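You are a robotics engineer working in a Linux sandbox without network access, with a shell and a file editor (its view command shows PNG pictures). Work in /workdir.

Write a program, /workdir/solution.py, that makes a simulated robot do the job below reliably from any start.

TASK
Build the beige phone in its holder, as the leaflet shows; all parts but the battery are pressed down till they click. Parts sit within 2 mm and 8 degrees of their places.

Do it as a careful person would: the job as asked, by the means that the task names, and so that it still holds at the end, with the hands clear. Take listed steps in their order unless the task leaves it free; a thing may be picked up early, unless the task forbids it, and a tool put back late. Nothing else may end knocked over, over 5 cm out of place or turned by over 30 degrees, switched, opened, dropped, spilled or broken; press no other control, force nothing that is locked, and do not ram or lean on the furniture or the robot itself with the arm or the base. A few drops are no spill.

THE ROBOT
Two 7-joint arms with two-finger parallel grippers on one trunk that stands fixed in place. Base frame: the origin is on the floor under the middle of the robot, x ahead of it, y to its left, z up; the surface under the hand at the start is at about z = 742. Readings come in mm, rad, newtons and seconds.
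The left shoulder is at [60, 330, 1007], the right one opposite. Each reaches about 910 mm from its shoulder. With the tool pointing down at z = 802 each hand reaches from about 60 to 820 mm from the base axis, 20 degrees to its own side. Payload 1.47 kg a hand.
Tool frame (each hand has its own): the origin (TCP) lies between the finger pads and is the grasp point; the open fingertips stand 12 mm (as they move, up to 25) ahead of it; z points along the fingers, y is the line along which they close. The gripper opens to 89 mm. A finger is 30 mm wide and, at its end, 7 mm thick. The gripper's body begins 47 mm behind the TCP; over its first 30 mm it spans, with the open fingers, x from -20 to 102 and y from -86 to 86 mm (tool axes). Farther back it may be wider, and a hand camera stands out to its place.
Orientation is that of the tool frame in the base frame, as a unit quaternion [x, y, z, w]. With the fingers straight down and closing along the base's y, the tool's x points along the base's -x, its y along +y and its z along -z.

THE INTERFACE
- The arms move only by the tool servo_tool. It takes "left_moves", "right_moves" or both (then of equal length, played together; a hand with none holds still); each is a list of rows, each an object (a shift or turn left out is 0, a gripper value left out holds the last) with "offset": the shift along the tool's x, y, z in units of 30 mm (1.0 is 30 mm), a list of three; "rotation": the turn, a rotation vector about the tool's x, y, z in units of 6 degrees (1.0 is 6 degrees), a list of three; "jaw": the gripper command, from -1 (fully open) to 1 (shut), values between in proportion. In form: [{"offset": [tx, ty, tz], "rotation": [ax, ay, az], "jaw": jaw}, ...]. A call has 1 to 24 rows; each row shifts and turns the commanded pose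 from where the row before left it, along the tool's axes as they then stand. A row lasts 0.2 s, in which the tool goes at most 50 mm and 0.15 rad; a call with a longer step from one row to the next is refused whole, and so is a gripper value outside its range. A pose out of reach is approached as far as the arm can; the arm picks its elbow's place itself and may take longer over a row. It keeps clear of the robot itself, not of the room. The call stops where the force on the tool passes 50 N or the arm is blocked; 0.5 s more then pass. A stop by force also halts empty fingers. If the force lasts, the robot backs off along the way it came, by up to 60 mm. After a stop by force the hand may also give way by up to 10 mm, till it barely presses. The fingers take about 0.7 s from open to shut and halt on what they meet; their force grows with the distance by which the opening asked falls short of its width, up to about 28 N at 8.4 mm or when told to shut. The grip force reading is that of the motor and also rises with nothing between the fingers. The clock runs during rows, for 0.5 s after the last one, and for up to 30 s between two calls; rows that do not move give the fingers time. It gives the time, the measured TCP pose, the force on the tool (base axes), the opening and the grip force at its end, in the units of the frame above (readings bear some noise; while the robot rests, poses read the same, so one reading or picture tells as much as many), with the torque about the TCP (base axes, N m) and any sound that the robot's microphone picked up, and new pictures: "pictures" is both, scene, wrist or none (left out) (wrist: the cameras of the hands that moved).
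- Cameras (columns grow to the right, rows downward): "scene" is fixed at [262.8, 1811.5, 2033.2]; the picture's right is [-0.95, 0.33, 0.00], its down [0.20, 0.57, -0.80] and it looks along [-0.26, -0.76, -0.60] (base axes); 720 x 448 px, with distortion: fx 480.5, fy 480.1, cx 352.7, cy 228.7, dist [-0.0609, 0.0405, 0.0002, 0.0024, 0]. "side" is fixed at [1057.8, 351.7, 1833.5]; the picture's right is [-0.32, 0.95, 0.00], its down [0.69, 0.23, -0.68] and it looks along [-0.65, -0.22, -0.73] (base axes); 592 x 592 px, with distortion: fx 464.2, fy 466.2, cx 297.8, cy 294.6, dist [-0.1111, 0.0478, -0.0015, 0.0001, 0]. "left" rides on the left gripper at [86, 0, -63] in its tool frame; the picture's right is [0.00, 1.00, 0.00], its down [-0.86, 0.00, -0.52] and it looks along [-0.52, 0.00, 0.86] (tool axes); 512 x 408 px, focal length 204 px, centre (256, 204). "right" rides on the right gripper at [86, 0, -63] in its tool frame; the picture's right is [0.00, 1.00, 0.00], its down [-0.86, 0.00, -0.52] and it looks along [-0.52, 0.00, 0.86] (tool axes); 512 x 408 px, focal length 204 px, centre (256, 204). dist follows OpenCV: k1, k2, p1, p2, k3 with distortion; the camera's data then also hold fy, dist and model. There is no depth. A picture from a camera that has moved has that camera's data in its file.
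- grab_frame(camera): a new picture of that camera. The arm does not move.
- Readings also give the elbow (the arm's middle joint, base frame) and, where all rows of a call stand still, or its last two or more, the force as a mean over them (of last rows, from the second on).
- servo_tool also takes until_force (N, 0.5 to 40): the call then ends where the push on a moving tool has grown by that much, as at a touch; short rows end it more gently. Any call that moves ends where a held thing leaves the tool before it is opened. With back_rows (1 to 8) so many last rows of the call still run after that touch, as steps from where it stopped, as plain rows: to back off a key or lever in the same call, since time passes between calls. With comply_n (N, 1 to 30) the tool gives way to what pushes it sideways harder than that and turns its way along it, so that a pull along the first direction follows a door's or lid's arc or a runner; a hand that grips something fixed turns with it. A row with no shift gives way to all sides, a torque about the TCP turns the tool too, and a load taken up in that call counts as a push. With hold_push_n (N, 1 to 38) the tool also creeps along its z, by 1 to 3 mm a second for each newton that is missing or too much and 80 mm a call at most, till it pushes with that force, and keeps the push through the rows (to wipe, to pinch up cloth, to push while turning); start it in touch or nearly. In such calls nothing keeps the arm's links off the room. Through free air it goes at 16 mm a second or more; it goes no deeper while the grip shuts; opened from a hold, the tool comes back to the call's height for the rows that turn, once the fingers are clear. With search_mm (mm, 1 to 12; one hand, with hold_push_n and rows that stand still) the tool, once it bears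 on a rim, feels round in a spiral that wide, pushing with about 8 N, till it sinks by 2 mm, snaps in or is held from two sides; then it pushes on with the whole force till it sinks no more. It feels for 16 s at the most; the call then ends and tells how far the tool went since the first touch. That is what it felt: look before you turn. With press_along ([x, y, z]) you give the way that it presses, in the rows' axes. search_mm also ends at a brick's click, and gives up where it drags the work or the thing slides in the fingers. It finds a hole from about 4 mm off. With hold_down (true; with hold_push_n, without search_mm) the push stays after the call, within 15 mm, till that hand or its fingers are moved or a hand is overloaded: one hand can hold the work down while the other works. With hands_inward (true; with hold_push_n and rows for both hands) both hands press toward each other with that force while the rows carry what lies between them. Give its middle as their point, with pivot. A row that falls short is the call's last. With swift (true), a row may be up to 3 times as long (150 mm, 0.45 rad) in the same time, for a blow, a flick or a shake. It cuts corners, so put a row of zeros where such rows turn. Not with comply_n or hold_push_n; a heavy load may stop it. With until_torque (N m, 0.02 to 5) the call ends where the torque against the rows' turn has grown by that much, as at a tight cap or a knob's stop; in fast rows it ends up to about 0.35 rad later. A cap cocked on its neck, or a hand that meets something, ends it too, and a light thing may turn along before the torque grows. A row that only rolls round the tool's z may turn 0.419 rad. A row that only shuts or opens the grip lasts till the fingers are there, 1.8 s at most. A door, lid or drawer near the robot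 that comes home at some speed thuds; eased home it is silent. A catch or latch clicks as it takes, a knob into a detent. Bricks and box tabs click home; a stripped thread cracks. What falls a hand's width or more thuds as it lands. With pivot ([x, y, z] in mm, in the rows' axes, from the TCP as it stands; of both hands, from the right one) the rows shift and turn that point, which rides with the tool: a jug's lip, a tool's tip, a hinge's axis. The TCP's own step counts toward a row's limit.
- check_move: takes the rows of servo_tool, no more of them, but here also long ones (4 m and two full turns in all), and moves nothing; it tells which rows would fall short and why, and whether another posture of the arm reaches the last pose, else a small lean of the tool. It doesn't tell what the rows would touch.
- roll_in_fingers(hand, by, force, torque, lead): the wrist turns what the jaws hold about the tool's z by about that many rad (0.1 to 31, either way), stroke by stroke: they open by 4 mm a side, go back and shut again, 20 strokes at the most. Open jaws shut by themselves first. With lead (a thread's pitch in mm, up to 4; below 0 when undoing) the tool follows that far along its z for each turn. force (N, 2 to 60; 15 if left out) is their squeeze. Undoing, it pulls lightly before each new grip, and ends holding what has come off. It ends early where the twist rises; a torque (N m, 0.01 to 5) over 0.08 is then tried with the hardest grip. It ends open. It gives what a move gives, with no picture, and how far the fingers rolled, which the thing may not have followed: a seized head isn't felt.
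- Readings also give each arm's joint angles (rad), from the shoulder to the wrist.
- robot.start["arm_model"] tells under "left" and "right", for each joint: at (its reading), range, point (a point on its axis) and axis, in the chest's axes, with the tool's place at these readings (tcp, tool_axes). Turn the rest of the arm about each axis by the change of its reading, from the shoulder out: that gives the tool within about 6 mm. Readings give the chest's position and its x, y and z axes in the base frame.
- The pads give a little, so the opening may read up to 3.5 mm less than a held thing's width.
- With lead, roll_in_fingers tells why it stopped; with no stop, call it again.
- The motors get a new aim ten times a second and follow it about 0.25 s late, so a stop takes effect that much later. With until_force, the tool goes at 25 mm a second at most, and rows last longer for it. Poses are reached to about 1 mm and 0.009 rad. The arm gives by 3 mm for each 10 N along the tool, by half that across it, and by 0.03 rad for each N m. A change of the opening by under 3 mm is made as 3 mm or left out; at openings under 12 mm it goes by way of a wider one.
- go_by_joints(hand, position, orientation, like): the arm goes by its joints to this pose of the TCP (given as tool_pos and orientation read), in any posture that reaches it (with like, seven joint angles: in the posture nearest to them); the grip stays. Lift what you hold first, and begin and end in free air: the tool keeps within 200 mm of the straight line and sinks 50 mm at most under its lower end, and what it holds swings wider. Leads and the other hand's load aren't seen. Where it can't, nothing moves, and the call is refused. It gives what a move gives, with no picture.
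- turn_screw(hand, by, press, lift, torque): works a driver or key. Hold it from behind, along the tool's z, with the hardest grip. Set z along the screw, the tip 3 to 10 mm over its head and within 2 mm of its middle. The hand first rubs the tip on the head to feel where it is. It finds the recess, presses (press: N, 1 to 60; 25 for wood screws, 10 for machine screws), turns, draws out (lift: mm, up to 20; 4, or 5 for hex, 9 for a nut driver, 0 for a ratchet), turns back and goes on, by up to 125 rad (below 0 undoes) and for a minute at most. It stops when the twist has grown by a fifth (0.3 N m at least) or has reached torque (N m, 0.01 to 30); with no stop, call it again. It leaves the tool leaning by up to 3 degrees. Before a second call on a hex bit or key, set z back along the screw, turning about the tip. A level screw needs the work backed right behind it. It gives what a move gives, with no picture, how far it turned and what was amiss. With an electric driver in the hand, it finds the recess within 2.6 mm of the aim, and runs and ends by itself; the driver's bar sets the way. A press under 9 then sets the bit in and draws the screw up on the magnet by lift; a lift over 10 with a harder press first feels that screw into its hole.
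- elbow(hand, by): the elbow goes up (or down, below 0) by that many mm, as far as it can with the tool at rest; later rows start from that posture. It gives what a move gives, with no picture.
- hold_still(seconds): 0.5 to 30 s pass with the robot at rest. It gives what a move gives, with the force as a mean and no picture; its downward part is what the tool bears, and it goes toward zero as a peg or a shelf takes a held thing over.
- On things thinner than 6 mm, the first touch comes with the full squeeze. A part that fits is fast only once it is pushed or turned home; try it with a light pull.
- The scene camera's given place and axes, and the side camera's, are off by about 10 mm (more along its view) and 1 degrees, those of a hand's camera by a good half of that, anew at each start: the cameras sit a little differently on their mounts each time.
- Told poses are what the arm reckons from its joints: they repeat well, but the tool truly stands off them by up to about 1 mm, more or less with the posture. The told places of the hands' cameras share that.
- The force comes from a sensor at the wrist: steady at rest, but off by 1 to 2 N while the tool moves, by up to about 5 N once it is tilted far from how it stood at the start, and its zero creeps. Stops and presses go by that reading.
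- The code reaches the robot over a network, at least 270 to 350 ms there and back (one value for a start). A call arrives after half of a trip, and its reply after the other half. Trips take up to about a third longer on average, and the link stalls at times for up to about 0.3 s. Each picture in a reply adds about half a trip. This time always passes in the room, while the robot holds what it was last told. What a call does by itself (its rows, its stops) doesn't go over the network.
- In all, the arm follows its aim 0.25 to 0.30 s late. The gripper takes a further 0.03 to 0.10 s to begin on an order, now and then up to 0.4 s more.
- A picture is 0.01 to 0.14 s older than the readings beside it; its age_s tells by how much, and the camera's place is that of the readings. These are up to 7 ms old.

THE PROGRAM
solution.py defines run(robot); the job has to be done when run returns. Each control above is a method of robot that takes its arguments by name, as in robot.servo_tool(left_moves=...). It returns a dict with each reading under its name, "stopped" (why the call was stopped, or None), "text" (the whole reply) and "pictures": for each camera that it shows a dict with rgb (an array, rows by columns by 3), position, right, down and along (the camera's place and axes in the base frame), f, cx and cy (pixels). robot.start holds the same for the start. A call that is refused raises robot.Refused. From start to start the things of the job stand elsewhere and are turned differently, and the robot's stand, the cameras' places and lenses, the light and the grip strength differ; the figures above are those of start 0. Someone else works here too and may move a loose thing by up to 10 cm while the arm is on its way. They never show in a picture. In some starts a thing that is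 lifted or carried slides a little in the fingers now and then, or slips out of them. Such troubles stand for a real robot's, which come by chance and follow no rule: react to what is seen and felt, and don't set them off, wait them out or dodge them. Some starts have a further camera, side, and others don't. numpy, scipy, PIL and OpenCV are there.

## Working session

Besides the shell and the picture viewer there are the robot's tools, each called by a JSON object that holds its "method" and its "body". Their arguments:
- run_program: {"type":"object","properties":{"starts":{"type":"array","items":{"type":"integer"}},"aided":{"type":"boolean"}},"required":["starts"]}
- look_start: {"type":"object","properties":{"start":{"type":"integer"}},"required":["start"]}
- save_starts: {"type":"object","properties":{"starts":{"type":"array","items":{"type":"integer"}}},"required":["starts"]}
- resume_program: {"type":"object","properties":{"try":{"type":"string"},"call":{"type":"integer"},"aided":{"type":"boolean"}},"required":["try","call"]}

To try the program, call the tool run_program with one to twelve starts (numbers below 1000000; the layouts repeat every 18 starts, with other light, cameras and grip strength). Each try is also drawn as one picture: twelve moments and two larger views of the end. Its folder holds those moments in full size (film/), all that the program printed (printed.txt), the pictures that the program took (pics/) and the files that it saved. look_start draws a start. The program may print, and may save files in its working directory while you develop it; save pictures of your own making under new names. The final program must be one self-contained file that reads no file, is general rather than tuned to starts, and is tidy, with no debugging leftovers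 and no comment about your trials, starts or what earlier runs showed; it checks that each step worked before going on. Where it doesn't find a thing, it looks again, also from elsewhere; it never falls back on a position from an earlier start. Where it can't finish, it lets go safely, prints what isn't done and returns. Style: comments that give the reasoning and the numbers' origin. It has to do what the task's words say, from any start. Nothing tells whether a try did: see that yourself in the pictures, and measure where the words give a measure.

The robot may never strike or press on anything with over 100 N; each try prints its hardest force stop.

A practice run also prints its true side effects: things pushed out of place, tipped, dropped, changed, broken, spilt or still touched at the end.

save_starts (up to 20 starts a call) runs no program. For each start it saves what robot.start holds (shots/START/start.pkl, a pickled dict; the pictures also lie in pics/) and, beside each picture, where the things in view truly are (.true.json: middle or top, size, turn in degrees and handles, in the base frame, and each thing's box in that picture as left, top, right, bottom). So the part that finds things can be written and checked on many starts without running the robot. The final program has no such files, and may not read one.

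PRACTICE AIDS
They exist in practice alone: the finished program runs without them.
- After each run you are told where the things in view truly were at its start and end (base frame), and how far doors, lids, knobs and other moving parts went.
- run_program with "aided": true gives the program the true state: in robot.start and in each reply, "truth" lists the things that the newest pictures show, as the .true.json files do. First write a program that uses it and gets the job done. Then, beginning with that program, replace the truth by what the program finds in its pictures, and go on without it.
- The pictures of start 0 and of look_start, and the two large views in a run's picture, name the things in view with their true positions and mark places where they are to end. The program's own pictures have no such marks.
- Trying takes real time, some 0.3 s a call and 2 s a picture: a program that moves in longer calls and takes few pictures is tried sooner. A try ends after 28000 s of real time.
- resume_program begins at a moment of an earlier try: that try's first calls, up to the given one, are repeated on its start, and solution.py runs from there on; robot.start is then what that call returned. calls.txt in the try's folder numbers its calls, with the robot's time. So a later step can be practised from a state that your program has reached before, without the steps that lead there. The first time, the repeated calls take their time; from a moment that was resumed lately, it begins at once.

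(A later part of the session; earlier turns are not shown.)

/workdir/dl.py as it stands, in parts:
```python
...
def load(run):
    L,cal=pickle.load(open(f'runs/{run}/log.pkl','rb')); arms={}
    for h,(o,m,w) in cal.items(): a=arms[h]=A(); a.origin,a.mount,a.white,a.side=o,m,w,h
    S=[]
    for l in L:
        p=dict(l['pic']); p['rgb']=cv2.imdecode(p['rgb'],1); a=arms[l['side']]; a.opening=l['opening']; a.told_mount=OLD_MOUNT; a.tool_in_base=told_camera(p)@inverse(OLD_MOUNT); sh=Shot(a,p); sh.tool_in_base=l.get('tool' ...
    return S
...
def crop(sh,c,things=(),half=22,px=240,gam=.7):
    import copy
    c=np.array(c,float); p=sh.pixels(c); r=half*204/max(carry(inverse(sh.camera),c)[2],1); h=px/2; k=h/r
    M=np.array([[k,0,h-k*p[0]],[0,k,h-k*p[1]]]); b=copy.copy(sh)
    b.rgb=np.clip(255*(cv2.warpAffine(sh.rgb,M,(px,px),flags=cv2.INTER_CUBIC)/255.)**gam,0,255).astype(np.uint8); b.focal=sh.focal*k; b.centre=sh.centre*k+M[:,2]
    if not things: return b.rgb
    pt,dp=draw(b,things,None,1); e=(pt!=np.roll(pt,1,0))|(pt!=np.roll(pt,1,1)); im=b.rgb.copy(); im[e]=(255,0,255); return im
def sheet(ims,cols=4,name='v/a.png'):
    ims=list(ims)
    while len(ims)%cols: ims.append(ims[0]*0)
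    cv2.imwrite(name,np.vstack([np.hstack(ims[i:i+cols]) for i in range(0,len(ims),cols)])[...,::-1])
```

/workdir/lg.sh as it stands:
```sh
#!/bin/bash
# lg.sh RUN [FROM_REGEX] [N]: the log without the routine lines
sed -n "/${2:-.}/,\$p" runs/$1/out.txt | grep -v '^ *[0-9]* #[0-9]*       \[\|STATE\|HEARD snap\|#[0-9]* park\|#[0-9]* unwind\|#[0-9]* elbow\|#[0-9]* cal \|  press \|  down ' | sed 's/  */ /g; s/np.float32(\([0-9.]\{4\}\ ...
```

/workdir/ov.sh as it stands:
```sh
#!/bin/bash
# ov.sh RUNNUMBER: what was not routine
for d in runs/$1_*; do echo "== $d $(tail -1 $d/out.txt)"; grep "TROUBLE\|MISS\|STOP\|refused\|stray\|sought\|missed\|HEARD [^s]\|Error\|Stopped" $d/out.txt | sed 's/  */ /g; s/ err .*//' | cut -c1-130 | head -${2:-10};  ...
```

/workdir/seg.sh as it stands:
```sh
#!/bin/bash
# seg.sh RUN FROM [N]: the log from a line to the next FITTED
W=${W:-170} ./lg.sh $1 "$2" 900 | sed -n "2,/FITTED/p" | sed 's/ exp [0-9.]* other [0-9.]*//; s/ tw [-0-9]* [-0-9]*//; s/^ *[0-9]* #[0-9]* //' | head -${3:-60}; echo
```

{"method": "run_program", "body": {"starts": [0,108,112,117,118,119,121,122]}}

```text
start 0: the program ran to its end; ended at 436 s after 202 calls; force stops 0; side effects: none; picture: runs/030_start0/film.png
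truly, at the start (base frame, mm): new battery middle [667.0, -7.0, 752.0], turned -135.0 degrees; new main board middle [420.0, -141.0, 744.0], turned -147.0 degrees; port board middle [379.0, -113.0, 744.0], turned -146.0 degrees; earpiece middle [425.0, 46.0, 745.0], turned -134.0 degrees; front camera middle [428.0, 4.0, 745.0], turned 138.0 degrees; main camera middle [497.0, -86.0, 746.0], turned 157.0 degrees; wide camera middle [374.0, 46.0, 745.0], turned 168.0 degrees; headphone socket middle [357.0, -11.0, 752.0], turned -135.0 degrees; speaker box middle [390.0, 128.0, 745.0], turned -124.0 degrees; flex cable middle [530.0, 88.0, 745.0], turned -138.0 degrees; upper cover middle [545.0, 276.0, 745.0], turned -28.0 degrees; lower cover middle [298.0, -83.0, 747.0], turned -74.0 degrees; back shell middle [674.0, 104.0, 751.0], turned 45.0 degrees; camera window middle [432.0, 107.0, 749.0], turned -135.0 degrees; charger board middle [689.0, 315.0, 757.0], turned -135.0 degrees; contact frame middle [753.0, 251.0, 748.0], turned -135.0 degrees
truly, at the end (base frame, mm): new battery middle [667.0, -7.0, 752.0], turned -135.0 degrees; new main board middle [420.0, -141.0, 744.0], turned -147.0 degrees; port board middle [480.0, 26.0, 768.0], turned 44.0 degrees; earpiece middle [425.0, 46.0, 745.0], turned -134.0 degrees; front camera middle [428.0, 4.0, 745.0], turned 138.0 degrees; main camera middle [497.0, -86.0, 746.0], turned 157.0 degrees; wide camera middle [374.0, 46.0, 745.0], turned 168.0 degrees; vibration motor middle [491.0, -253.0, 744.0], turned 154.0 degrees; speaker box middle [466.0, 9.0, 768.0], turned 45.0 degrees; flex cable middle [530.0, 88.0, 745.0], turned -138.0 degrees; upper cover middle [545.0, 276.0, 745.0], turned -28.0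 degrees; lower cover middle [298.0, -83.0, 747.0], turned -74.0 degrees; back shell middle [674.0, 104.0, 751.0], turned 45.0 degrees; camera window middle [432.0, 107.0, 749.0], turned -135.0 degrees; charger board middle [689.0, 315.0, 757.0], turned -135.0 degrees
left: ['main board', 'front camera', 'earpiece', 'wide camera', 'main camera', 'vibration motor', 'battery', 'flex cable', 'lower cover', 'upper cover', 'back shell', 'camera window'] 436

start 108: the program ran to its end; ended at 1905 s after 869 calls; force stops 0; side effects: none; picture: runs/030_start108/film.png
truly, at the start (base frame, mm): new battery middle [667.0, -7.0, 752.0], turned -135.0 degrees; new main board middle [420.0, -141.0, 744.0], turned -147.0 degrees; port board middle [379.0, -113.0, 744.0], turned -146.0 degrees; earpiece middle [425.0, 46.0, 745.0], turned -134.0 degrees; front camera middle [428.0, 4.0, 745.0], turned 138.0 degrees; main camera middle [497.0, -86.0, 746.0], turned 157.0 degrees; wide camera middle [374.0, 46.0, 745.0], turned 168.0 degrees; headphone socket middle [357.0, -11.0, 752.0], turned -135.0 degrees; speaker box middle [390.0, 128.0, 745.0], turned -124.0 degrees; flex cable middle [530.0, 88.0, 745.0], turned -138.0 degrees; upper cover middle [545.0, 277.0, 745.0], turned -28.0 degrees; lower cover middle [298.0, -83.0, 747.0], turned -74.0 degrees; back shell middle [674.0, 104.0, 751.0], turned 45.0 degrees; camera window middle [432.0, 108.0, 749.0], turned -135.0 degrees; leaflet middle [760.0, -214.0, 873.0], turned -122.0 degrees; charger board middle [689.0, 315.0, 757.0], turned -135.0 degrees
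truly, at the end (base frame, mm): new battery middle [667.0, -7.0, 752.0], turned -135.0 degrees; new main board middle [552.0, -56.0, 768.0], turned -135.0 degrees; port board middle [480.0, 26.0, 768.0], turned -135.0 degrees; earpiece middle [565.0, -77.0, 768.0], turned -135.0 degrees; front camera middle [579.0, -63.0, 768.0], turned -135.0 degrees; main camera middle [589.0, -47.0, 769.0], turned -135.0 degrees; headphone socket middle [492.0, 40.0, 768.0], turned -135.0 degrees; vibration motor middle [539.0, -284.0, 742.0], turned 154.0 degrees; speaker box middle [466.0, 9.0, 768.0], turned -135.0 degrees; flex cable middle [530.0, 88.0, 745.0], turned -138.0 degrees; upper cover middle [545.0, 277.0, 745.0], turned -28.0 degrees; lower cover middle [298.0, -83.0, 747.0], turned -74.0 degrees; back shell middle [674.0, 104.0, 751.0], turned 45.0 degrees; camera window middle [432.0, 108.0, 749.0], turned -135.0 degrees; charger board middle [689.0, 315.0, 757.0], turned -135.0 degrees
left: ['vibration motor', 'battery', 'flex cable', 'lower cover', 'upper cover', 'back shell', 'camera window'] 1904

start 112: the program ran to its end; ended at 1257 s after 634 calls; force stops 0; side effects: none; picture: runs/030_start112/film.png
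truly, at the start (base frame, mm): new battery middle [666.0, -1.0, 752.0], turned -140.0 degrees; new main board middle [378.0, -180.0, 748.0], turned -101.0 degrees; port board middle [532.0, -183.0, 744.0], turned -146.0 degrees; earpiece middle [452.0, -52.0, 745.0], turned -160.0 degrees; front camera middle [456.0, 121.0, 745.0], turned 89.0 degrees; main camera middle [592.0, 36.0, 746.0], turned -173.0 degrees; wide camera middle [534.0, 151.0, 745.0], turned 33.0 degrees; headphone socket middle [357.0, -11.0, 752.0], turned -135.0 degrees; vibration motor middle [306.0, -38.0, 744.0], turned -141.0 degrees; speaker box middle [375.0, 28.0, 745.0], turned -109.0 degrees; flex cable middle [527.0, 221.0, 744.0], turned 57.0 degrees; upper cover middle [363.0, 108.0, 744.0], turned 127.0 degrees; lower cover middle [351.0, -115.0, 747.0], turned -152.0 degrees; back shell middle [678.0, 152.0, 751.0], turned -118.0 degrees; camera window middle [438.0, 113.0, 751.0], turned -135.0 degrees; leaflet middle [744.0, -263.0, 873.0], turned -130.0 degrees
truly, at the end (base frame, mm): new battery middle [519.0, -9.0, 768.0], turned -135.0 degrees; flex cable middle [516.0, -12.0, 770.0], turned 46.0 degrees; upper cover middle [557.0, -61.0, 770.0], turned -135.0 degrees; lower cover middle [482.0, 27.0, 770.0], turned -134.0 degrees; back shell middle [527.0, -18.0, 775.0], turned -135.0 degrees; camera window middle [581.0, -40.0, 776.0], turned -136.0 degrees; charger board middle [689.0, 315.0, 757.0], turned -135.0 degrees
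left: [] 1257

start 117: the program ran to its end; ended at 1425 s after 696 calls; force stops 0; side effects: none; picture: runs/030_start117/film.png
truly, at the start (base frame, mm): new battery middle [731.0, 61.0, 752.0], turned -136.0 degrees; new main board middle [418.0, -76.0, 744.0], turned -126.0 degrees; port board middle [604.0, -113.0, 744.0], turned -113.0 degrees; earpiece middle [531.0, -21.0, 745.0], turned -126.0 degrees; front camera middle [392.0, 28.0, 745.0], turned -106.0 degrees; main camera middle [502.0, 120.0, 746.0], turned 29.0 degrees; headphone socket middle [428.0, 60.0, 752.0], turned -135.0 degrees; speaker box middle [475.0, 32.0, 748.0], turned -134.0 degrees; flex cable middle [619.0, 142.0, 745.0], turned 38.0 degrees; upper cover middle [642.0, 255.0, 745.0], turned 90.0 degrees; lower cover middle [559.0, 245.0, 747.0], turned 144.0 degrees; back shell middle [781.0, 202.0, 751.0], turned -148.0 degrees; camera window middle [488.0, 204.0, 747.0], turned -133.0 degrees; leaflet middle [817.0, -86.0, 873.0], turned -134.0 degrees
truly, at the end (base frame, mm): new battery middle [589.0, 61.0, 768.0], turned -135.0 degrees; new main board middle [623.0, 14.0, 768.0], turned -135.0 degrees; flex cable middle [587.0, 58.0, 770.0], turned 45.0 degrees; upper cover middle [628.0, 10.0, 770.0], turned -135.0 degrees; lower cover middle [553.0, 98.0, 770.0], turned -135.0 degrees; back shell middle [597.0, 53.0, 775.0], turned -135.0 degrees; camera window middle [652.0, 31.0, 776.0], turned -136.0 degrees
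left: [] 1425

start 118: the program ran to its end; ended at 1424 s after 662 calls; force stops 0; side effects: none; picture: runs/030_start118/film.png
truly, at the start (base frame, mm): new battery middle [670.0, 115.0, 752.0], turned -90.0 degrees; new main board middle [617.0, -221.0, 744.0], turned -83.0 degrees; port board middle [623.0, -131.0, 744.0], turned -84.0 degrees; main camera middle [407.0, -222.0, 746.0], turned -71.0 degrees; wide camera middle [395.0, -96.0, 745.0], turned 103.0 degrees; headphone socket middle [460.0, -105.0, 752.0], turned -90.0 degrees; speaker box middle [555.0, -67.0, 745.0], turned -75.0 degrees; flex cable middle [574.0, 109.0, 748.0], turned 34.0 degrees; upper cover middle [423.0, -161.0, 745.0], turned -30.0 degrees; lower cover middle [478.0, 136.0, 743.0], turned 171.0 degrees; back shell middle [617.0, 235.0, 751.0], turned 72.0 degrees; camera window middle [435.0, -11.0, 749.0], turned -118.0 degrees; charger board middle [465.0, 360.0, 757.0], turned -90.0 degrees; contact frame middle [555.0, 360.0, 748.0], turned -90.0 degrees; case sleeve middle [655.0, 350.0, 785.0], turned -90.0 degrees; dust stopper middle [460.0, 460.0, 750.0], turned -90.0 degrees
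truly, at the end (base frame, mm): new battery middle [574.0, 10.0, 768.0], turned -90.0 degrees; new main board middle [631.0, 0.0, 768.0], turned -90.0 degrees; port board middle [522.0, 8.0, 768.0], turned -91.0 degrees; flex cable middle [574.0, 6.0, 770.0], turned -93.0 degrees; upper cover middle [637.0, 1.0, 770.0], turned -90.0 degrees; lower cover middle [522.0, 10.0, 770.0], turned -90.0 degrees; back shell middle [585.0, 10.0, 775.0], turned -90.0 degrees; camera window middle [640.0, 32.0, 776.0], turned -88.0 degrees; dust stopper middle [460.0, 460.0, 750.0], turned -90.0 degrees; charger board middle [465.0, 360.0, 757.0], turned -90.0 degrees; dust stopper middle [460.0, 520.0, 750.0], turned -90.0 degrees; contact frame middle [555.0, 360.0, 748.0], turned -90.0 degrees; lithium cell middle [560.0, 595.0, 774.0], turned 110.0 degrees; cell carrier middle [600.0, 490.0, 754.0], turned -90.0 degrees; case sleeve middle [655.0, 350.0, 785.0], turned -90.0 degrees; lithium cell middle [560.0, 645.0, 774.0], turned 70.0 degrees
left: [] 1424

start 119: the program ran to its end; ended at 1276 s after 653 calls; force stops 0; side effects: none; picture: runs/030_start119/film.png
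truly, at the start (base frame, mm): new battery middle [737.0, -4.0, 752.0], turned -141.0 degrees; new main board middle [593.0, -190.0, 744.0], turned -128.0 degrees; port board middle [583.0, -129.0, 744.0], turned -150.0 degrees; earpiece middle [551.0, -99.0, 745.0], turned -149.0 degrees; front camera middle [426.0, -177.0, 745.0], turned 61.0 degrees; main camera middle [384.0, -82.0, 746.0], turned -115.0 degrees; wide camera middle [555.0, -228.0, 745.0], turned -44.0 degrees; headphone socket middle [428.0, -11.0, 752.0], turned -135.0 degrees; speaker box middle [460.0, 13.0, 745.0], turned -118.0 degrees; flex cable middle [643.0, 71.0, 748.0], turned -158.0 degrees; upper cover middle [691.0, 243.0, 745.0], turned 30.0 degrees; lower cover middle [619.0, 199.0, 743.0], turned 139.0 degrees; back shell middle [792.0, 73.0, 751.0], turned -128.0 degrees; camera window middle [468.0, 68.0, 751.0], turned -126.0 degrees; charger board middle [760.0, 315.0, 757.0], turned -135.0 degrees
truly, at the end (base frame, mm): new battery middle [589.0, -9.0, 768.0], turned -135.0 degrees; new main board middle [623.0, -56.0, 768.0], turned -135.0 degrees; flex cable middle [587.0, -12.0, 770.0], turned -136.0 degrees; upper cover middle [628.0, -61.0, 770.0], turned -135.0 degrees; lower cover middle [553.0, 27.0, 770.0], turned -135.0 degrees; back shell middle [598.0, -18.0, 775.0], turned -135.0 degrees; camera window middle [652.0, -40.0, 776.0], turned -135.0 degrees
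left: [] 1276

start 121: the program ran to its end; ended at 1270 s after 637 calls; force stops 0; side effects: none; picture: runs/030_start121/film.png
truly, at the start (base frame, mm): new battery middle [661.0, -3.0, 752.0], turned -135.0 degrees; new main board middle [461.0, -269.0, 744.0], turned -124.0 degrees; port board middle [572.0, -158.0, 744.0], turned -151.0 degrees; earpiece middle [443.0, -48.0, 745.0], turned -169.0 degrees; front camera middle [372.0, 19.0, 745.0], turned 67.0 degrees; main camera middle [402.0, -15.0, 746.0], turned -119.0 degrees; wide camera middle [531.0, -124.0, 745.0], turned 2.0 degrees; headphone socket middle [357.0, -11.0, 752.0], turned -135.0 degrees; speaker box middle [383.0, 120.0, 745.0], turned -107.0 degrees; flex cable middle [564.0, 58.0, 745.0], turned -138.0 degrees; upper cover middle [593.0, 257.0, 746.0], turned -68.0 degrees; lower cover middle [648.0, -109.0, 742.0], turned 24.0 degrees; back shell middle [736.0, 108.0, 751.0], turned -123.0 degrees; camera window middle [439.0, 110.0, 751.0], turned -121.0 degrees; leaflet middle [754.0, -228.0, 873.0], turned -136.0 degrees
truly, at the end (base frame, mm): new battery middle [519.0, -9.0, 768.0], turned -135.0 degrees; new main board middle [552.0, -56.0, 768.0], turned -135.0 degrees; flex cable middle [516.0, -12.0, 770.0], turned -136.0 degrees; upper cover middle [557.0, -61.0, 770.0], turned -135.0 degrees; lower cover middle [482.0, 27.0, 770.0], turned -135.0 degrees; back shell middle [527.0, -18.0, 775.0], turned -135.0 degrees; camera window middle [581.0, -40.0, 776.0], turned -135.0 degrees; charger board middle [689.0, 315.0, 757.0], turned -135.0 degrees
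left: [] 1269

start 122: the program ran to its end; ended at 2116 s after 1053 calls; force stops 0; side effects: none; picture: runs/030_start122/film.png
truly, at the start (base frame, mm): new battery middle [701.0, -44.0, 752.0], turned -131.0 degrees; new main board middle [532.0, -276.0, 744.0], turned -111.0 degrees; port board middle [541.0, -145.0, 744.0], turned -124.0 degrees; earpiece middle [474.0, -102.0, 745.0], turned -136.0 degrees; main camera middle [663.0, -107.0, 748.0], turned 172.0 degrees; wide camera middle [427.0, -255.0, 745.0], turned -129.0 degrees; headphone socket middle [440.0, -89.0, 752.0], turned -147.0 degrees; speaker box middle [400.0, 56.0, 745.0], turned -160.0 degrees; flex cable middle [593.0, 36.0, 747.0], turned 81.0 degrees; upper cover middle [792.0, 72.0, 745.0], turned -165.0 degrees; lower cover middle [671.0, -136.0, 743.0], turned -82.0 degrees; back shell middle [654.0, 161.0, 751.0], turned 137.0 degrees; camera window middle [469.0, 65.0, 748.0], turned -124.0 degrees; leaflet middle [808.0, -220.0, 873.0], turned -139.0 degrees
truly, at the end (base frame, mm): new battery middle [554.0, -45.0, 768.0], turned -135.0 degrees; new main board middle [588.0, -92.0, 768.0], turned -135.0 degrees; flex cable middle [551.0, -48.0, 770.0], turned 45.0 degrees; upper cover middle [593.0, -96.0, 770.0], turned -135.0 degrees; lower cover middle [518.0, -8.0, 770.0], turned -135.0 degrees; back shell middle [562.0, -53.0, 775.0], turned -135.0 degrees; camera window middle [617.0, -75.0, 776.0], turned -135.0 degrees
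left: ['camera window'] 2116
```

```bash
cd /workdir
./ov.sh 030 14; ./seg.sh 030_start108 "STATE vibration" 70
```

```text
== runs/030_start0    436 #202 END cpu 47.24
moves: ; presses: 
== runs/030_start108   1904 #869 END cpu 261.65
 181 #89 missed camera window [-218.2 199.7 8.6] 102 t90 score 0.2 
 789 #401 TROUBLE the fingers did not close on the vibration motor as they should
 825 #419 sought vibration motor [179. 197.3 -1.1] -52 t16 score 1.3 
 840 #425 sought vibration motor [-20. -81.6 24.1] 31 t63 score 1.1 
 941 #479 sought vibration motor [ -21.6 -154.8 14.6] 153 t150 score 1.1 
 982 #486 sought vibration motor [-23.2 82. 7.9] 36 t0 score 0.4 
 1047 #513 sought vibration motor [-28.5 94.4 13.6] 19 t150 score 2.9 
 1084 #525 TROUBLE the fingers did not close on the vibration motor as they should
 1125 #547 sought vibration motor [-39.5 -76.9 12.8] -10 t180 score 1.2 
 1238 #601 sought vibration motor [ -21.8 -153.4 13.7] -3 t150 score 1.1 
 1278 #609 sought vibration motor [-24.3 81.8 7.9] -14 t0 score 0.3 
 1346 #638 sought vibration motor [-28.7 93.2 13.4] 92 t144 score 3.0 
 1367 #644 TROUBLE the vibration motor is not to be found
 1452 #692 sought vibration motor [ -21.9 -155.2 14.7] -73 t150 score 1.2 
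moves:  3 vibrationmotor ; presses: 
== runs/030_start112   1257 #634 END cpu 94.91
moves: ; presses: 
== runs/030_start117   1425 #696 END cpu 105.83
moves:  3 widecamera 2 speakerbox ; presses: 
== runs/030_start118   1424 #662 END cpu 103.02
moves:  2 camerawindow ; presses: 
== runs/030_start119   1276 #653 END cpu 95.29
 917 #462 TROUBLE the fingers did not close on the flex cable as they should
moves:  2 flexcable ; presses: 
== runs/030_start121   1269 #637 END cpu 96.8
 731 #365 stray [-1.2 -0.2 0. ]
 734 #368 stray [1.5 0.1 0. ]
moves: ; presses: 
== runs/030_start122   2116 #1053 END cpu 128.36
 432 #196 TROUBLE the fingers did not close on the front camera as they should
 503 #233 stray [-1.2 0.5 0. ]
 506 #236 stray [ 1.8 -0.4 0. ]
 659 #313 TROUBLE the fingers met something over the main camera
 1415 #696 STOP stopped in row 4 (left hand): the held thing left the tool; the commanded pose is now the measured one
 1415 #696 TROUBLE the camera window slipped out of the fingers
 1745 #870 STOP stopped in row 3 (left hand): the held thing left the tool; the commanded pose is now the measured one
 1745 #870 TROUBLE the camera window slipped out of the fingers
 1768 #880 STOP stopped in row 1 (left hand): the held thing left the tool; the commanded pose is now the measured one
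 1771 #882 TROUBLE the fingers did not close on the camera window as they should
 1801 #897 STOP stopped in row 3 (left hand): the held thing left the tool; the commanded pose is now the measured one
 1801 #897 TROUBLE the camera window slipped out of the fingers
 1832 #912 STOP stopped in row 3 (left hand): the held thing left the tool; the commanded pose is now the measured one
 1832 #912 TROUBLE the camera window slipped out of the fingers
moves:  2 frontcamera 3 maincamera 13 camerawindow ; presses:  6 camerawindow 
MOVE vibration motor right cost 1.31 w 9 pick [-101. 0. -0.] put [180. 0. -0.] tip [10.5 -0. 0.5] goal [-27.9 -59.5 25.] 0
grip vibration motor miss [-0.1 0.1 -0.3] width 3.2 / 9
TROUBLE the fingers did not close on the vibration motor as they should
close vibration motor [212.7 150.2 1.9] -180 t90 score -0.5 exp -2.1 other -0.5
sought vibration motor [179. 197.3 -1.1] -52 t16 score 1.3 
close vibration motor [179.1 197.2 -1.8] -41 t0 score 1.2 mark [0.68, 0.3]
sought vibration motor [-20. -81.6 24.1] 31 t63 score 1.1 
close vibration motor [-20.6 -77.3 14.2] 45 t180 score 0.1 mark [0.0, 0.3]
survey back shell [-190.3 18.2 -0.3] -180 t0 score 5.8 
survey battery [-106.3 92. 6.7] 0 t0 score 6.1 
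survey upper cover [-220.7 -195.1 -1.1] 107 t2 score 4.7 
survey lower cover [207.1 -115.3 1.2] 61 t6 score 7.4 
survey flex cable [-77.1 -72. -0.3] -3 t0 score 5.3 
survey camera window [-22.4 -155.1 6.1] 0 t43 score 1.8 
survey vibration motor [-25.4 -154.6 14.7] 89 t120 score 1.2 
sought vibration motor [-21.6 -154.8 14.6] 153 t150 score 1.1 
close vibration motor [-27.6 -140.6 10.8] 87 t90 score 0.5 exp -0.1 other 0.5
sought vibration motor [-23.2 82. 7.9] 36 t0 score 0.4 
close vibration motor [-30.8 94. 12.3] 164 t180 score 1.2 mark [0.3, 0.12]
sought vibration motor [-28.5 94.4 13.6] 19 t150 score 2.9 
close vibration motor [-33.1 89.9 13.6] 26 t143 score 0.9 mark [0.3, 0.17]
direct inf detour inf
others [14.1, 14.1, inf, inf, inf, inf, inf, inf, inf, inf, inf, inf, inf, inf, inf, inf, inf, inf, 8.7, 8.8, inf, inf, 2.3, 2.3, inf, inf, inf, inf, inf, inf,
MOVE vibration motor right cost 10.59 w 9 pick [141. 2. -5.] put [80. 39. -0.] tip [-5.1 -8.9 -4.4] goal [70. 115. 5.1] 180
grip vibration motor miss [-0.2 -0.1 0.3] width 3.2 / 9
TROUBLE the fingers did not close on the vibration motor as they should
close vibration motor [-24.8 91. 7.7] -11 t0 score 0.5 mark [0.37, 0.3]
sought vibration motor [-39.5 -76.9 12.8] -10 t180 score 1.2 
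close vibration motor [-46.8 -53.5 12.] 90 t90 score 0.2
survey back shell [-190.3 18.3 -0.3] 180 t0 score 5.8 
survey battery [-106.6 92. 6.7] 0 t0 score 6.1 
survey upper cover [-220.7 -194. -0.3] 108 t0 score 4.6 
survey lower cover [207.2 -115.2 1.2] 61 t7 score 7.4 
survey flex cable [-77.2 -71.6 -0.1] -3 t0 score 5.3 
survey camera window [-22.6 -155.1 6.1] 0 t42 score 1.8 
survey vibration motor [-21.9 -153.6 13.7] -7 t150 score 1.1 
sought vibration motor [-21.8 -153.4 13.7] -3 t150 score 1.1 
close vibration motor [-25.5 -140.7 11.3] 16 t180 score -0.2 exp -0.2 other 0.1 mark [0.3, 0.0]
sought vibration motor [-24.3 81.8 7.9] -14 t0 score 0.3 
close vibration motor [-30.5 94.1 12.8] 60 t180 score 1.2 mark [0.3, 0.09]
sought vibration motor [-28.7 93.2 13.4] 92 t144 score 3.0 
close vibration motor [-29.5 89.1 12.2] 115 t180 score 0.2 mark [0.3, 0.12]
TROUBLE the vibration motor is not to be found
survey back shell [-190.2 18.1 -0.3] -180 t0 score 5.9 
survey battery [-106.6 92.2 6.7] 0 t0 score 6.2 
survey upper cover [-220.5 -194.9 -0.3] 108 t0 score 4.7 
survey lower cover [207.2 -115.1 1.3] 61 t6 score 7.4 
survey flex cable [-77.4 -71.5 -0.] 177 t0 score 5.1 
survey camera window [-22.7 -155.4 6.] 0 t41 score 1.8 
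survey vibration motor [-21.9 -154.9 14.6] -61 t150 score 1.2 
sought vibration motor [-21.9 -155.2 14.7] -73 t150 score 1.2 
close vibration motor [-27.4 -139.1 10.2] 68 t90 score 0.2 exp -0.3 other 0.2
sought vibration motor [-23.6 82.2 8.] -13 t0 score 0.4 
close vibration motor [-30. 92.5 12.4] -2 t180 score 1.2 mark [0.3, 0.09]
sought vibration motor [-28.3 94.5 13.6] 17 t151 score 2.8 
close vibration motor [-33.1 89.7 13.6] 41 t143 score 0.9 mark [0.3, 0.11]
direct inf detour inf
others [14.0, 14.0, 13.5, 13.4, 14.4, 14.5, inf, inf, inf, inf, inf, inf, inf, inf, inf, inf, inf, inf, inf, inf, inf, inf, 6.8, 6.7, inf, inf, 4.1, 4.1, inf, 
MOVE vibration motor right cost 13.13 w 9 pick [131. 3. -11.] put [80. 39. -0.] tip [-0. -9.6 -5.2] goal [85. 115. 4.5] 180
grip vibration motor miss [-0.4 -0.7 -0.] width 4.3 / 9
TROUBLE the fingers did not close on the vibration motor as they should
close vibration motor [-25.2 91. 8.1] 1 t0 score 0.6 mark [0.3, 0.3]
sought vibration motor [-42.9 -75.1 12.8] -120 t180 score 1.1 
close vibration motor [-43. -75.9 12.3] -86 t90 score 0.1
survey back shell [-190.1 18.2 -0.3] -180 t0 score 5.8 
survey battery [-106.5 92. 6.7] 0 t0 score 6.2 
survey upper cover [-220.8 -194.9 -1.1] 108 t2 score 4.6 
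survey lower cover [207.1 -115.1 1.3] 61 t6 score 7.4 
survey flex cable [-77.4 -71.7 -0.2] -3 t0 score 5.3 
survey camera window [-22.6 -155.2 6.] 1 t41 score 1.8 
```

```bash
cd /workdir; sed -n '/STATE camera window/,$p' runs/030_start122/out.txt | grep -v "STATE\|park\|unwind\|elbow\|direct\| down " | sed 's/  */ /g; s/ exp [-0-9.]* other.*//; s/ tw [-0-9]* [-0-9]*//; s/^ *[0-9]* #[0-9]* //; s/camera window/W/; s/stopped in row.*/slip/' | awk '/^\[/{l=$0; n++; next} {if(n){print "   ("n" steps) last", l; n=0}; print}' | cut -c1-150
```

```text
close W [ -20.1 -148.6 5.3] -169 t29 score 4.4
MOVE W left cost 4.81 w 38 pick [ 11. -28. 4.] put [180. 0. -0.] tip [10.5 -0. -0.7] goal [ 10. -185. 0.7] 0
grip W miss [ 0.2 -0.3 -0. ] width 38.1 / 38
touch off [ 33.2 -239.4 -32.8] spare 4.51 depth 4.0
close W [ 10.1 -184.7 0.3] -180 t0 score 5.3
MOVE W left cost 0.95 w 19 pick [90. -3. -0.] put [90. -3. -0.] tip [0. 7.6 0.2] goal [-23. 54.9 34. ] 0
grip W miss [ 0.3 0.5 -0.7] width 18.8 / 19
STOP slip
TROUBLE the W slipped out of the fingers
close W [ -8.2 -175. -0. ] 166 t0 score 3.9
close W [ -7.3 -175. -0. ] 167 t0 score 4.7
MOVE W left cost 2.0 w 38 pick [167. -0. -0.] put [180. 0. -0.] tip [-0. -0. -0.2] goal [-23. 54.9 34. ] 0
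grip W miss [ 0.3 -0. -0.5] width 37.5 / 38
touch off [-0.2 0.2 0.1] spare 1.0 depth 0.92
close W [-24.1 55.1 32.3] -180 t0 score 4.0
press W left cost 0.02 [15. 0. -0.] [-0. 0. 24.5] 
   (16 steps) last [ 0.9 -0.2 1.3] [ 0.9 -2.7 34.8]
close W [-24.2 55.9 32.4] -180 t0 score 4.2
press W left cost 0.78 [-165. 0. -0.] [ 0. 0. 24.5] NUDGE [ 1.2 -1. 0. ]
   (2 steps) last [-2.2 0.4 1.4] [ 0.3 -1.4 3. ]
slid [-0.6 -0.4 1.6] [-0.9 0.7 2.8]
   (13 steps) last [ 0.1 -0.9 0.8] [ 1. -2.2 33.7]
close W [-24.2 55.4 32.4] -180 t0 score 4.0
MOVE W left cost 1.95 w 19 pick [90. -3. -0.] put [90. -3. -0.] tip [0. 7.6 0.2] goal [-23. 54.9 34. ] 0
grip W miss [ 0.4 0.2 -0.9] width 18.8 / 19
touch off [0.5 0.3 0.6] spare 1.56 depth 1.01
close W [-22.9 55.5 31.7] -180 t0 score 4.5
press W left cost 0.04 [-165. 0. -0.] [ 0. 0. 24.5] 
   (16 steps) last [-0.5 -0. 0.7] [ 0.7 -1.7 35.4]
close W [-23.8 55.1 31.3] -180 t0 score 3.5
press W left cost 0.38 [45. 0. -0.] [ 0. 0. 24.5] 
   (16 steps) last [ 0. -0.8 0.9] [-0.1 -2.5 34.8]
close W [-22.9 55.9 31.9] -179 t0 score 4.5
MOVE W left cost 2.0 w 19 pick [91. 0. -0.] put [90. 0. -0.] tip [-0. 0. -0.2] goal [-23. 54.9 34. ] 0
grip W miss [ 0.6 -0.2 -1. ] width 17.1 / 19
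STOP slip
TROUBLE the W slipped out of the fingers
close W [-23.1 54.8 31. ] -179 t0 score 4.2
MOVE W left cost 6.47 w 38 pick [-179. -0. -0.] put [180. 0. -0.] tip [-0. -0. 0.8] goal [-23. 54.9 34. ] 0
STOP slip
grip W miss [-0.1 0. -0.2] width 32.8 / 38
TROUBLE the fingers did not close on the W as they should
close W [-23.7 54.5 31.9] -180 t0 score 4.0
MOVE W left cost 4.0 w 19 pick [90. 0. -0.] put [90. 0. -0.] tip [-0. 0. -0.2] goal [-23. 54.9 34. ] 0
grip W miss [ 0.1 0.5 -1.1] width 17.6 / 19
STOP slip
TROUBLE the W slipped out of the fingers
close W [-23.4 55.2 31.3] 180 t0 score 4.3
MOVE W left cost 7.82 w 19 pick [90. 0. -0.] put [90. 0. -0.] tip [-0. 0. 0.8] goal [-23. 54.9 34. ] 0
grip W miss [ 0.2 0. -0.9] width 17.9 / 19
STOP slip
TROUBLE the W slipped out of the fingers
close W [-23. 55. 31.4] -180 t0 score 4.4
MOVE W left cost 8.82 w 19 pick [90. 0. -0.] put [90. 0. -0.] tip [-0. 0. 0.8] goal [-23. 54.9 34. ] 0
STOP slip
grip W miss [-0.1 0.2 -0.6] width 14.0 / 19
TROUBLE the fingers did not close on the W as they should
close W [-23. 55.4 31.4] -179 t0 score 4.5
MOVE W left cost 10.63 w 38 pick [ 1. 0. -0.] put [-0. 0. -0.] tip [0. 0. 0.3] goal [-23. 54.9 34. ] 0
grip W miss [ 0. 0.1 -0.4] width 35.6 / 38
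STOP slip
touch off [-0.3 0.1 2.1] spare 3.33 depth 1.21
close W [-23.2 55.7 31.9] -179 t0 score 4.7
press W left cost 0.04 [-165. 0. -0.] [ 0. 0. 24.5] 
   (15 steps) last [-0.6 -0.4 0.3] [ 0.3 -2.5 33.1]
close W [-23.9 55.1 31.5] -179 t0 score 3.8
press W left cost 0.2 [15. 0. -0.] [-0. 0. 24.5] 
   (16 steps) last [-0.6 -0.5 0.7] [ 0.2 -2.5 35. ]
close W [-23.1 55.8 32.2] -179 t0 score 4.6
MOVE W right cost 7.0 w 19 pick [91. -0. -0.] put [90. 0. -0.] tip [-0. 0. -0.2] goal [-23. 54.9 34. ] 0
grip W miss [ 0.1 -0. 0.2] width 17.1 / 19
STOP slip
TROUBLE the W slipped out of the fingers
close W [-23.7 54.7 31.5] 0 t0 score 4.1
MOVE W right cost 11.63 w 38 pick [-180. 0. -0.] put [180. 0. -0.] tip [0. 0. 0.3] goal [-23. 54.9 34. ] 0
STOP slip
grip W miss [-0.2 0.3 0.2] width 33.3 / 38
TROUBLE the fingers did not close on the W as they should
close W [-23.6 54.6 32. ] -179 t0 score 4.1
MOVE W right cost 11.5 w 19 pick [91. 0. -0.] put [90. 0. -0.] tip [-0. 0. -0.2] goal [-23. 54.9 34. ] 0
grip W miss [-0.2 0.1 -0.5] width 17.9 / 19
STOP slip
TROUBLE the W slipped out of the fingers
Stopped because the W slipped out of the fingers. Not fitted: camera window
END cpu 128.36
```

```bash
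cd /workdir; grep -n "HEARD\|FITTED" runs/030_start122/out.txt | sed 's/  */ /g' | tr '\n' ';' | cut -c1-1500; echo; sed -n '/MOVE back shell/,/NUDGE/p' runs/030_start122/out.txt | grep -v "STATE\|park\|unwind\|elbow\|direct\| down " | sed 's/  */ /g; s/ exp [-0-9.]* other.*//; s/ tw [-0-9]* [-0-9]*//; s/^ *[0-9]* #[0-9]* //; s/camera window/W/' | tr '\n' ';' | cut -c1-3000; echo; echo; for r in 030_start119 030_start121 030_start112; do sed -n '/MOVE camera window/,/FITTED/p' runs/$r/out.txt | grep -v "STATE\|park\|unwind\|elbow\|direct\| down " | sed 's/  */ /g; s/ exp [-0-9.]* other.*//; s/ tw [-0-9]* [-0-9]*//; s/^ *[0-9]* #[0-9]* //; s/camera window/W/' | tr '\n' ';'; echo; done
```

```text
46: 272 #119 HEARD snap;48: 276 #121 FITTED port board ;67: 351 #158 HEARD snap;69: 354 #160 FITTED main board ;94: 465 #213 HEARD snap;96: 469 #215 FITTED front camera ;114: 542 #258 HEARD snap;116: 545 #260 FITTED earpiece ;132: 615 #297 HEARD snap;134: 618 #299 FITTED wide camera ;170: 784 #375 HEARD snap;172: 787 #377 FITTED main camera ;188: 854 #412 HEARD snap;190: 857 #414 FITTED speaker box ;206: 919 #451 HEARD snap;208: 922 #453 FITTED headphone socket ;224: 1000 #491 HEARD snap;226: 1004 #493 FITTED vibration motor ;235: 1048 #515 FITTED battery ;251: 1106 #545 HEARD snap;253: 1109 #547 FITTED flex cable ;275: 1185 #583 HEARD snap;277: 1188 #585 FITTED lower cover ;299: 1270 #622 HEARD snap;301: 1273 #624 FITTED upper cover ;319: 1346 #661 HEARD snap;321: 1350 #663 FITTED back shell ;

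MOVE back shell left cost 0.3 w 72 pick [ 2. 0. -0.] put [90. 0. -0.] tip [ 0. -0. 0.8] goal [-0.4 0.2 25. ] 0;grip back shell miss [-0. 0.1 0.1] width 72.0 / 72;touch off [-0.2 0.7 -0.2] spare 3.8 depth 4.0;close back shell [-0.2 -0.3 24.7] 0 t0 score 4.3;press back shell left cost 0.0 [135. 0. -0.] [-0. -0. 24.5] ;[-0.3 -0.2 2.1] [ 0.1 -0.1 0.4];[-0.3 0.2 2. ] [ 0.1 -0.7 2.9];[-0.4 0.2 1.9] [ 0.1 -1.2 5.5];[-0.5 0.2 1.9] [ 0.3 -2.9 8.5];[-0.5 0.2 1.8] [ 0.3 -3.5 12.2];[-0.5 0.2 1.8] [ 1. -2.9 14.4];[-0.5 0.1 1.8] [ 0. -2.9 16.8];[-0.3 -0.5 1.6] [ 0.2 0.2 17.9];HEARD snap;[-0.5 -0.3 0.6] [ 0.6 -2.9 20.9];FITTED back shell ;close W [ -20.1 -148.6 5.3] -169 t29 score 4.4;MOVE W left cost 4.81 w 38 pick [ 11. -28. 4.] put [180. 0. -0.] tip [10.5 -0. -0.7] goal [ 10. -185. 0.7] 0;grip W miss [ 0.2 -0.3 -0. ] width 38.1 / 38;touch off [ 33.2 -239.4 -32.8] spare 4.51 depth 4.0;close W [ 10.1 -184.7 0.3] -180 t0 score 5.3;MOVE W left cost 0.95 w 19 pick [90. -3. -0.] put [90. -3. -0.] tip [0. 7.6 0.2] goal [-23. 54.9 34. ] 0;grip W miss [ 0.3 0.5 -0.7] width 18.8 / 19;STOP stopped in row 4 (left hand): the held thing left the tool; the commanded pose is now the measured one;TROUBLE the W slipped out of the fingers;close W [ -8.2 -175. -0. ] 166 t0 score 3.9;close W [ -7.3 -175. -0. ] 167 t0 score 4.7;MOVE W left cost 2.0 w 38 pick [167. -0. -0.] put [180. 0. -0.] tip [-0. -0. -0.2] goal [-23. 54.9 34. ] 0;grip W miss [ 0.3 -0. -0.5] width 37.5 / 38;touch off [-0.2 0.2 0.1] spare 1.0 depth 0.92;close W [-24.1 55.1 32.3] -180 t0 score 4.0;press W left cost 0.02 [15. 0. -0.] [-0. 0. 24.5] ;[ 0.5 -0. 2.2] [ 0. -0.2 0.5];[0.5 0.1 2.1] [ 0.3 -1.4 2.9];[0.4 0.2 2. ] [ 0.2 -0.9 5. ];[0.5 0.3 1.9] [ 0.5 -2.6 7.9];[0.5 0.3 1.9] [ 0.4 -2.3 9.6];[0.6 0.2 1.8] [ 1.2 -2.5 12.6];[0.6 0.2 1.7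] [ 0.3 -2. 14.7];[0.7 0.1 1.7] [ 0.9 -0.8 16.6];[0.6 0.2 1.5] [ 0.4 -2.8 19.4];[0.7 0.1 1.5] [ 0.3 -2.6 21.4];[0.7 0.1 1.5] [ 1. -2.1 23.4];[0.7 0. 1.4] [ 0.1 -2.3 26.3];[ 0.7 -0.1 1.4] [ 0.7 -1.2 28.2];[ 0.8 -0.2 1.4] [ 0.6 -0.9 29.9];[ 0.9 -0.1 1.3] [ 0.2 -3.1 32.9];[ 0.9 -0.2 1.3] [ 0.9 -2.7 34.8];close W [-24.2 55.9 32.4] -180 t0 score 4.2;press W left cost 0.78 [-165. 0. -0.] [ 0. 0. 24.5] NUDGE [ 1.2 -1. 0. ];


MOVE W left cost 0.05 w 19 pick [99. 0. -0.] put [90. 0. -0.] tip [ 0. 1.5 -1.7] goal [-23. 54.9 34. ] 0;grip W miss [ 1. -1. -0.4] width 18.9 / 19;touch off [ 0.3 -0.3 1.3] spare 0.71 depth -0.59;close W [-23.3 55.3 34.2] 180 t9 score 5.7;press W left cost 0.11 [15. 0. -0.] [-0. 0. 24.5] ;[-0.7 0.6 1.9] [-0.1 -0.2 1.1];[-0.5 0.1 1.8] [ 0.1 -0. 3. ];[-0.7 0.6 1.6] [ 0.2 -1.7 6. ];[-0.8 0.7 1.5] [ 0.5 -2.5 8.2];[-0.8 0.6 1.4] [ 0.6 -2.4 11.2];[-0.5 0.5 1.5] [ 0.7 -1.7 13.1];[-0.6 0.3 1.4] [ 0.7 -1.1 15. ];HEARD snap;[-0.5 0. 0.5] [ 0.1 -3. 16.9];FITTED W ;
MOVE W left cost 0.42 w 38 pick [-166. -6. -0.] put [180. -6. -0.] tip [-0.2 -0. -0.2] goal [-23. 54.9 34. ] 0;grip W miss [0.4 0.2 0.5] width 37.7 / 38;touch off [-0.3 0. 1.3] spare -0.28 depth -1.61;close W [-23. 55.1 33. ] 180 t4 score 4.9;press W left cost 0.02 [15. 0. -0.] [-0. 0. 24.5] ;[0.4 0.4 2.1] [-0.1 0. 0.8];[0.4 0.6 2. ] [ 0. -1.3 3.3];[0.6 0.6 1.9] [ 0. -1.6 5.8];[0.4 0.4 1.8] [ 0.9 -1.3 8.2];[0.6 0.6 1.6] [ 0.2 -2.9 11.1];[0.8 0.8 1.3] [ 0.1 -3.2 14.6];HEARD snap;[ 0.7 -0.1 0.4] [-0.1 -0.8 15.4];FITTED W ;
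MOVE W left cost 0.0 w 19 pick [90. -0. -0.] put [90. 0. -0.] tip [-0. 0. -1.7] goal [-23. 54.9 34. ] 0;grip W miss [-0.1 0.2 0.1] width 18.8 / 19;touch off [0. 0.5 1.5] spare 0.42 depth -1.08;close W [-23.2 55.3 33.4] 180 t3 score 5.2;press W left cost 0.04 [-165. 0. -0.] [ 0. 0. 24.5] ;[-0.5 -0.2 1.9] [-0.1 0.2 0.1];[-0.6 0.4 1.7] [ 0. -0.4 2.3];[-0.4 0.7 1.3] [ 0.4 -3. 5.5];[-0.3 0.4 1.2] [-0. -0.7 7.3];[-0.3 0.5 1. ] [ 0.4 -2.7 11.2];[-0.3 0.5 0.9] [ 0.4 -2.8 13.8];HEARD snap;[-0.1 -0. -0.1] [ 0.7 -2.9 15.5];FITTED W ;
```

View /workdir/runs/030_start122/film.png

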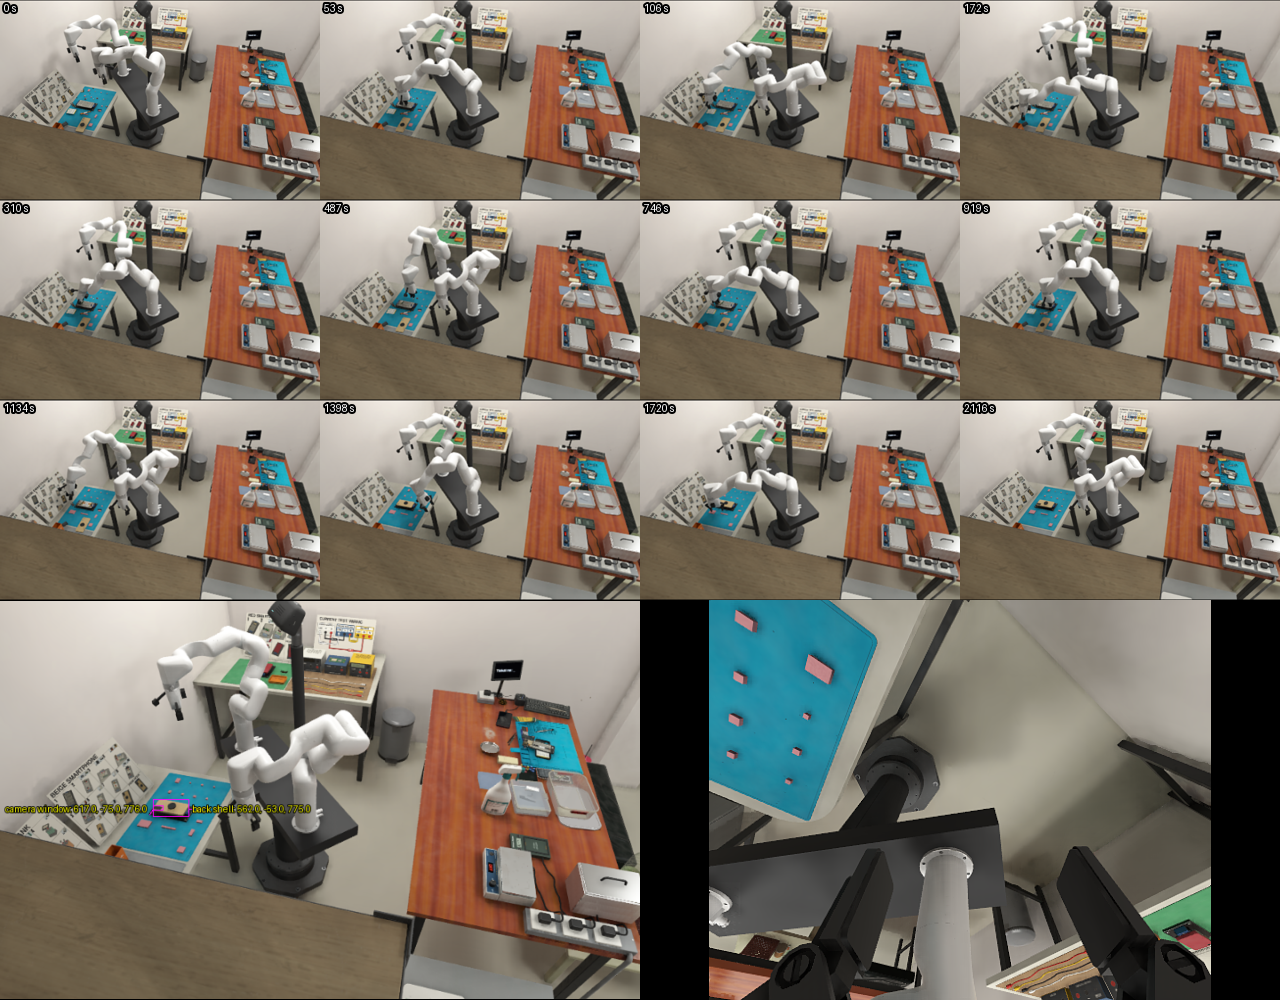

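```bash
cd /workdir; export OMP_NUM_THREADS=1 OPENBLAS_NUM_THREADS=1; python3 - <<'E'
from dl import *
S=[s for s in load('030_start122') if s.tag=='camera window']
print([(s.call,s.poses['camera window'][:3,3].round()) for s in S[:14]])
pos=[(10,-185,2),(10,-185,2),(-7.5,-175,2),(-7.5,-175,2),(-23,55,34),(-23,55,34)]
ims=[crop(S[i],p,half=26,px=300) for i,p in zip((2,3,6,7,8,9),pos)]
S=[s for s in load('030_start119') if s.tag=='camera window']
ims+=[crop(s,(-23,55,34),half=26,px=300) for s in S[-2:]]
sheet(ims,4)
E
```

```text
[(666, array([ -20., -148.,    4.])), (669, array([ -20., -148.,    4.])), (685, array([  10., -184.,    1.])), (688, array([  10., -184.,    1.])), (699, array([   6., -152.,    0.])), (701, array([   6., -152.,    0.])), (703, array([  -8., -175.,   -0.])), (706, array([  -8., -175.,   -0.])), (722, array([-23.,  55.,  34.])), (725, array([-23.,  55.,  34.])), (750, array([-24.,  55.,  32.])), (754, array([-24.,  55.,  32.])), (780, array([-24.,  56.,  32.])), (783, array([-24.,  56.,  32.]))]
```

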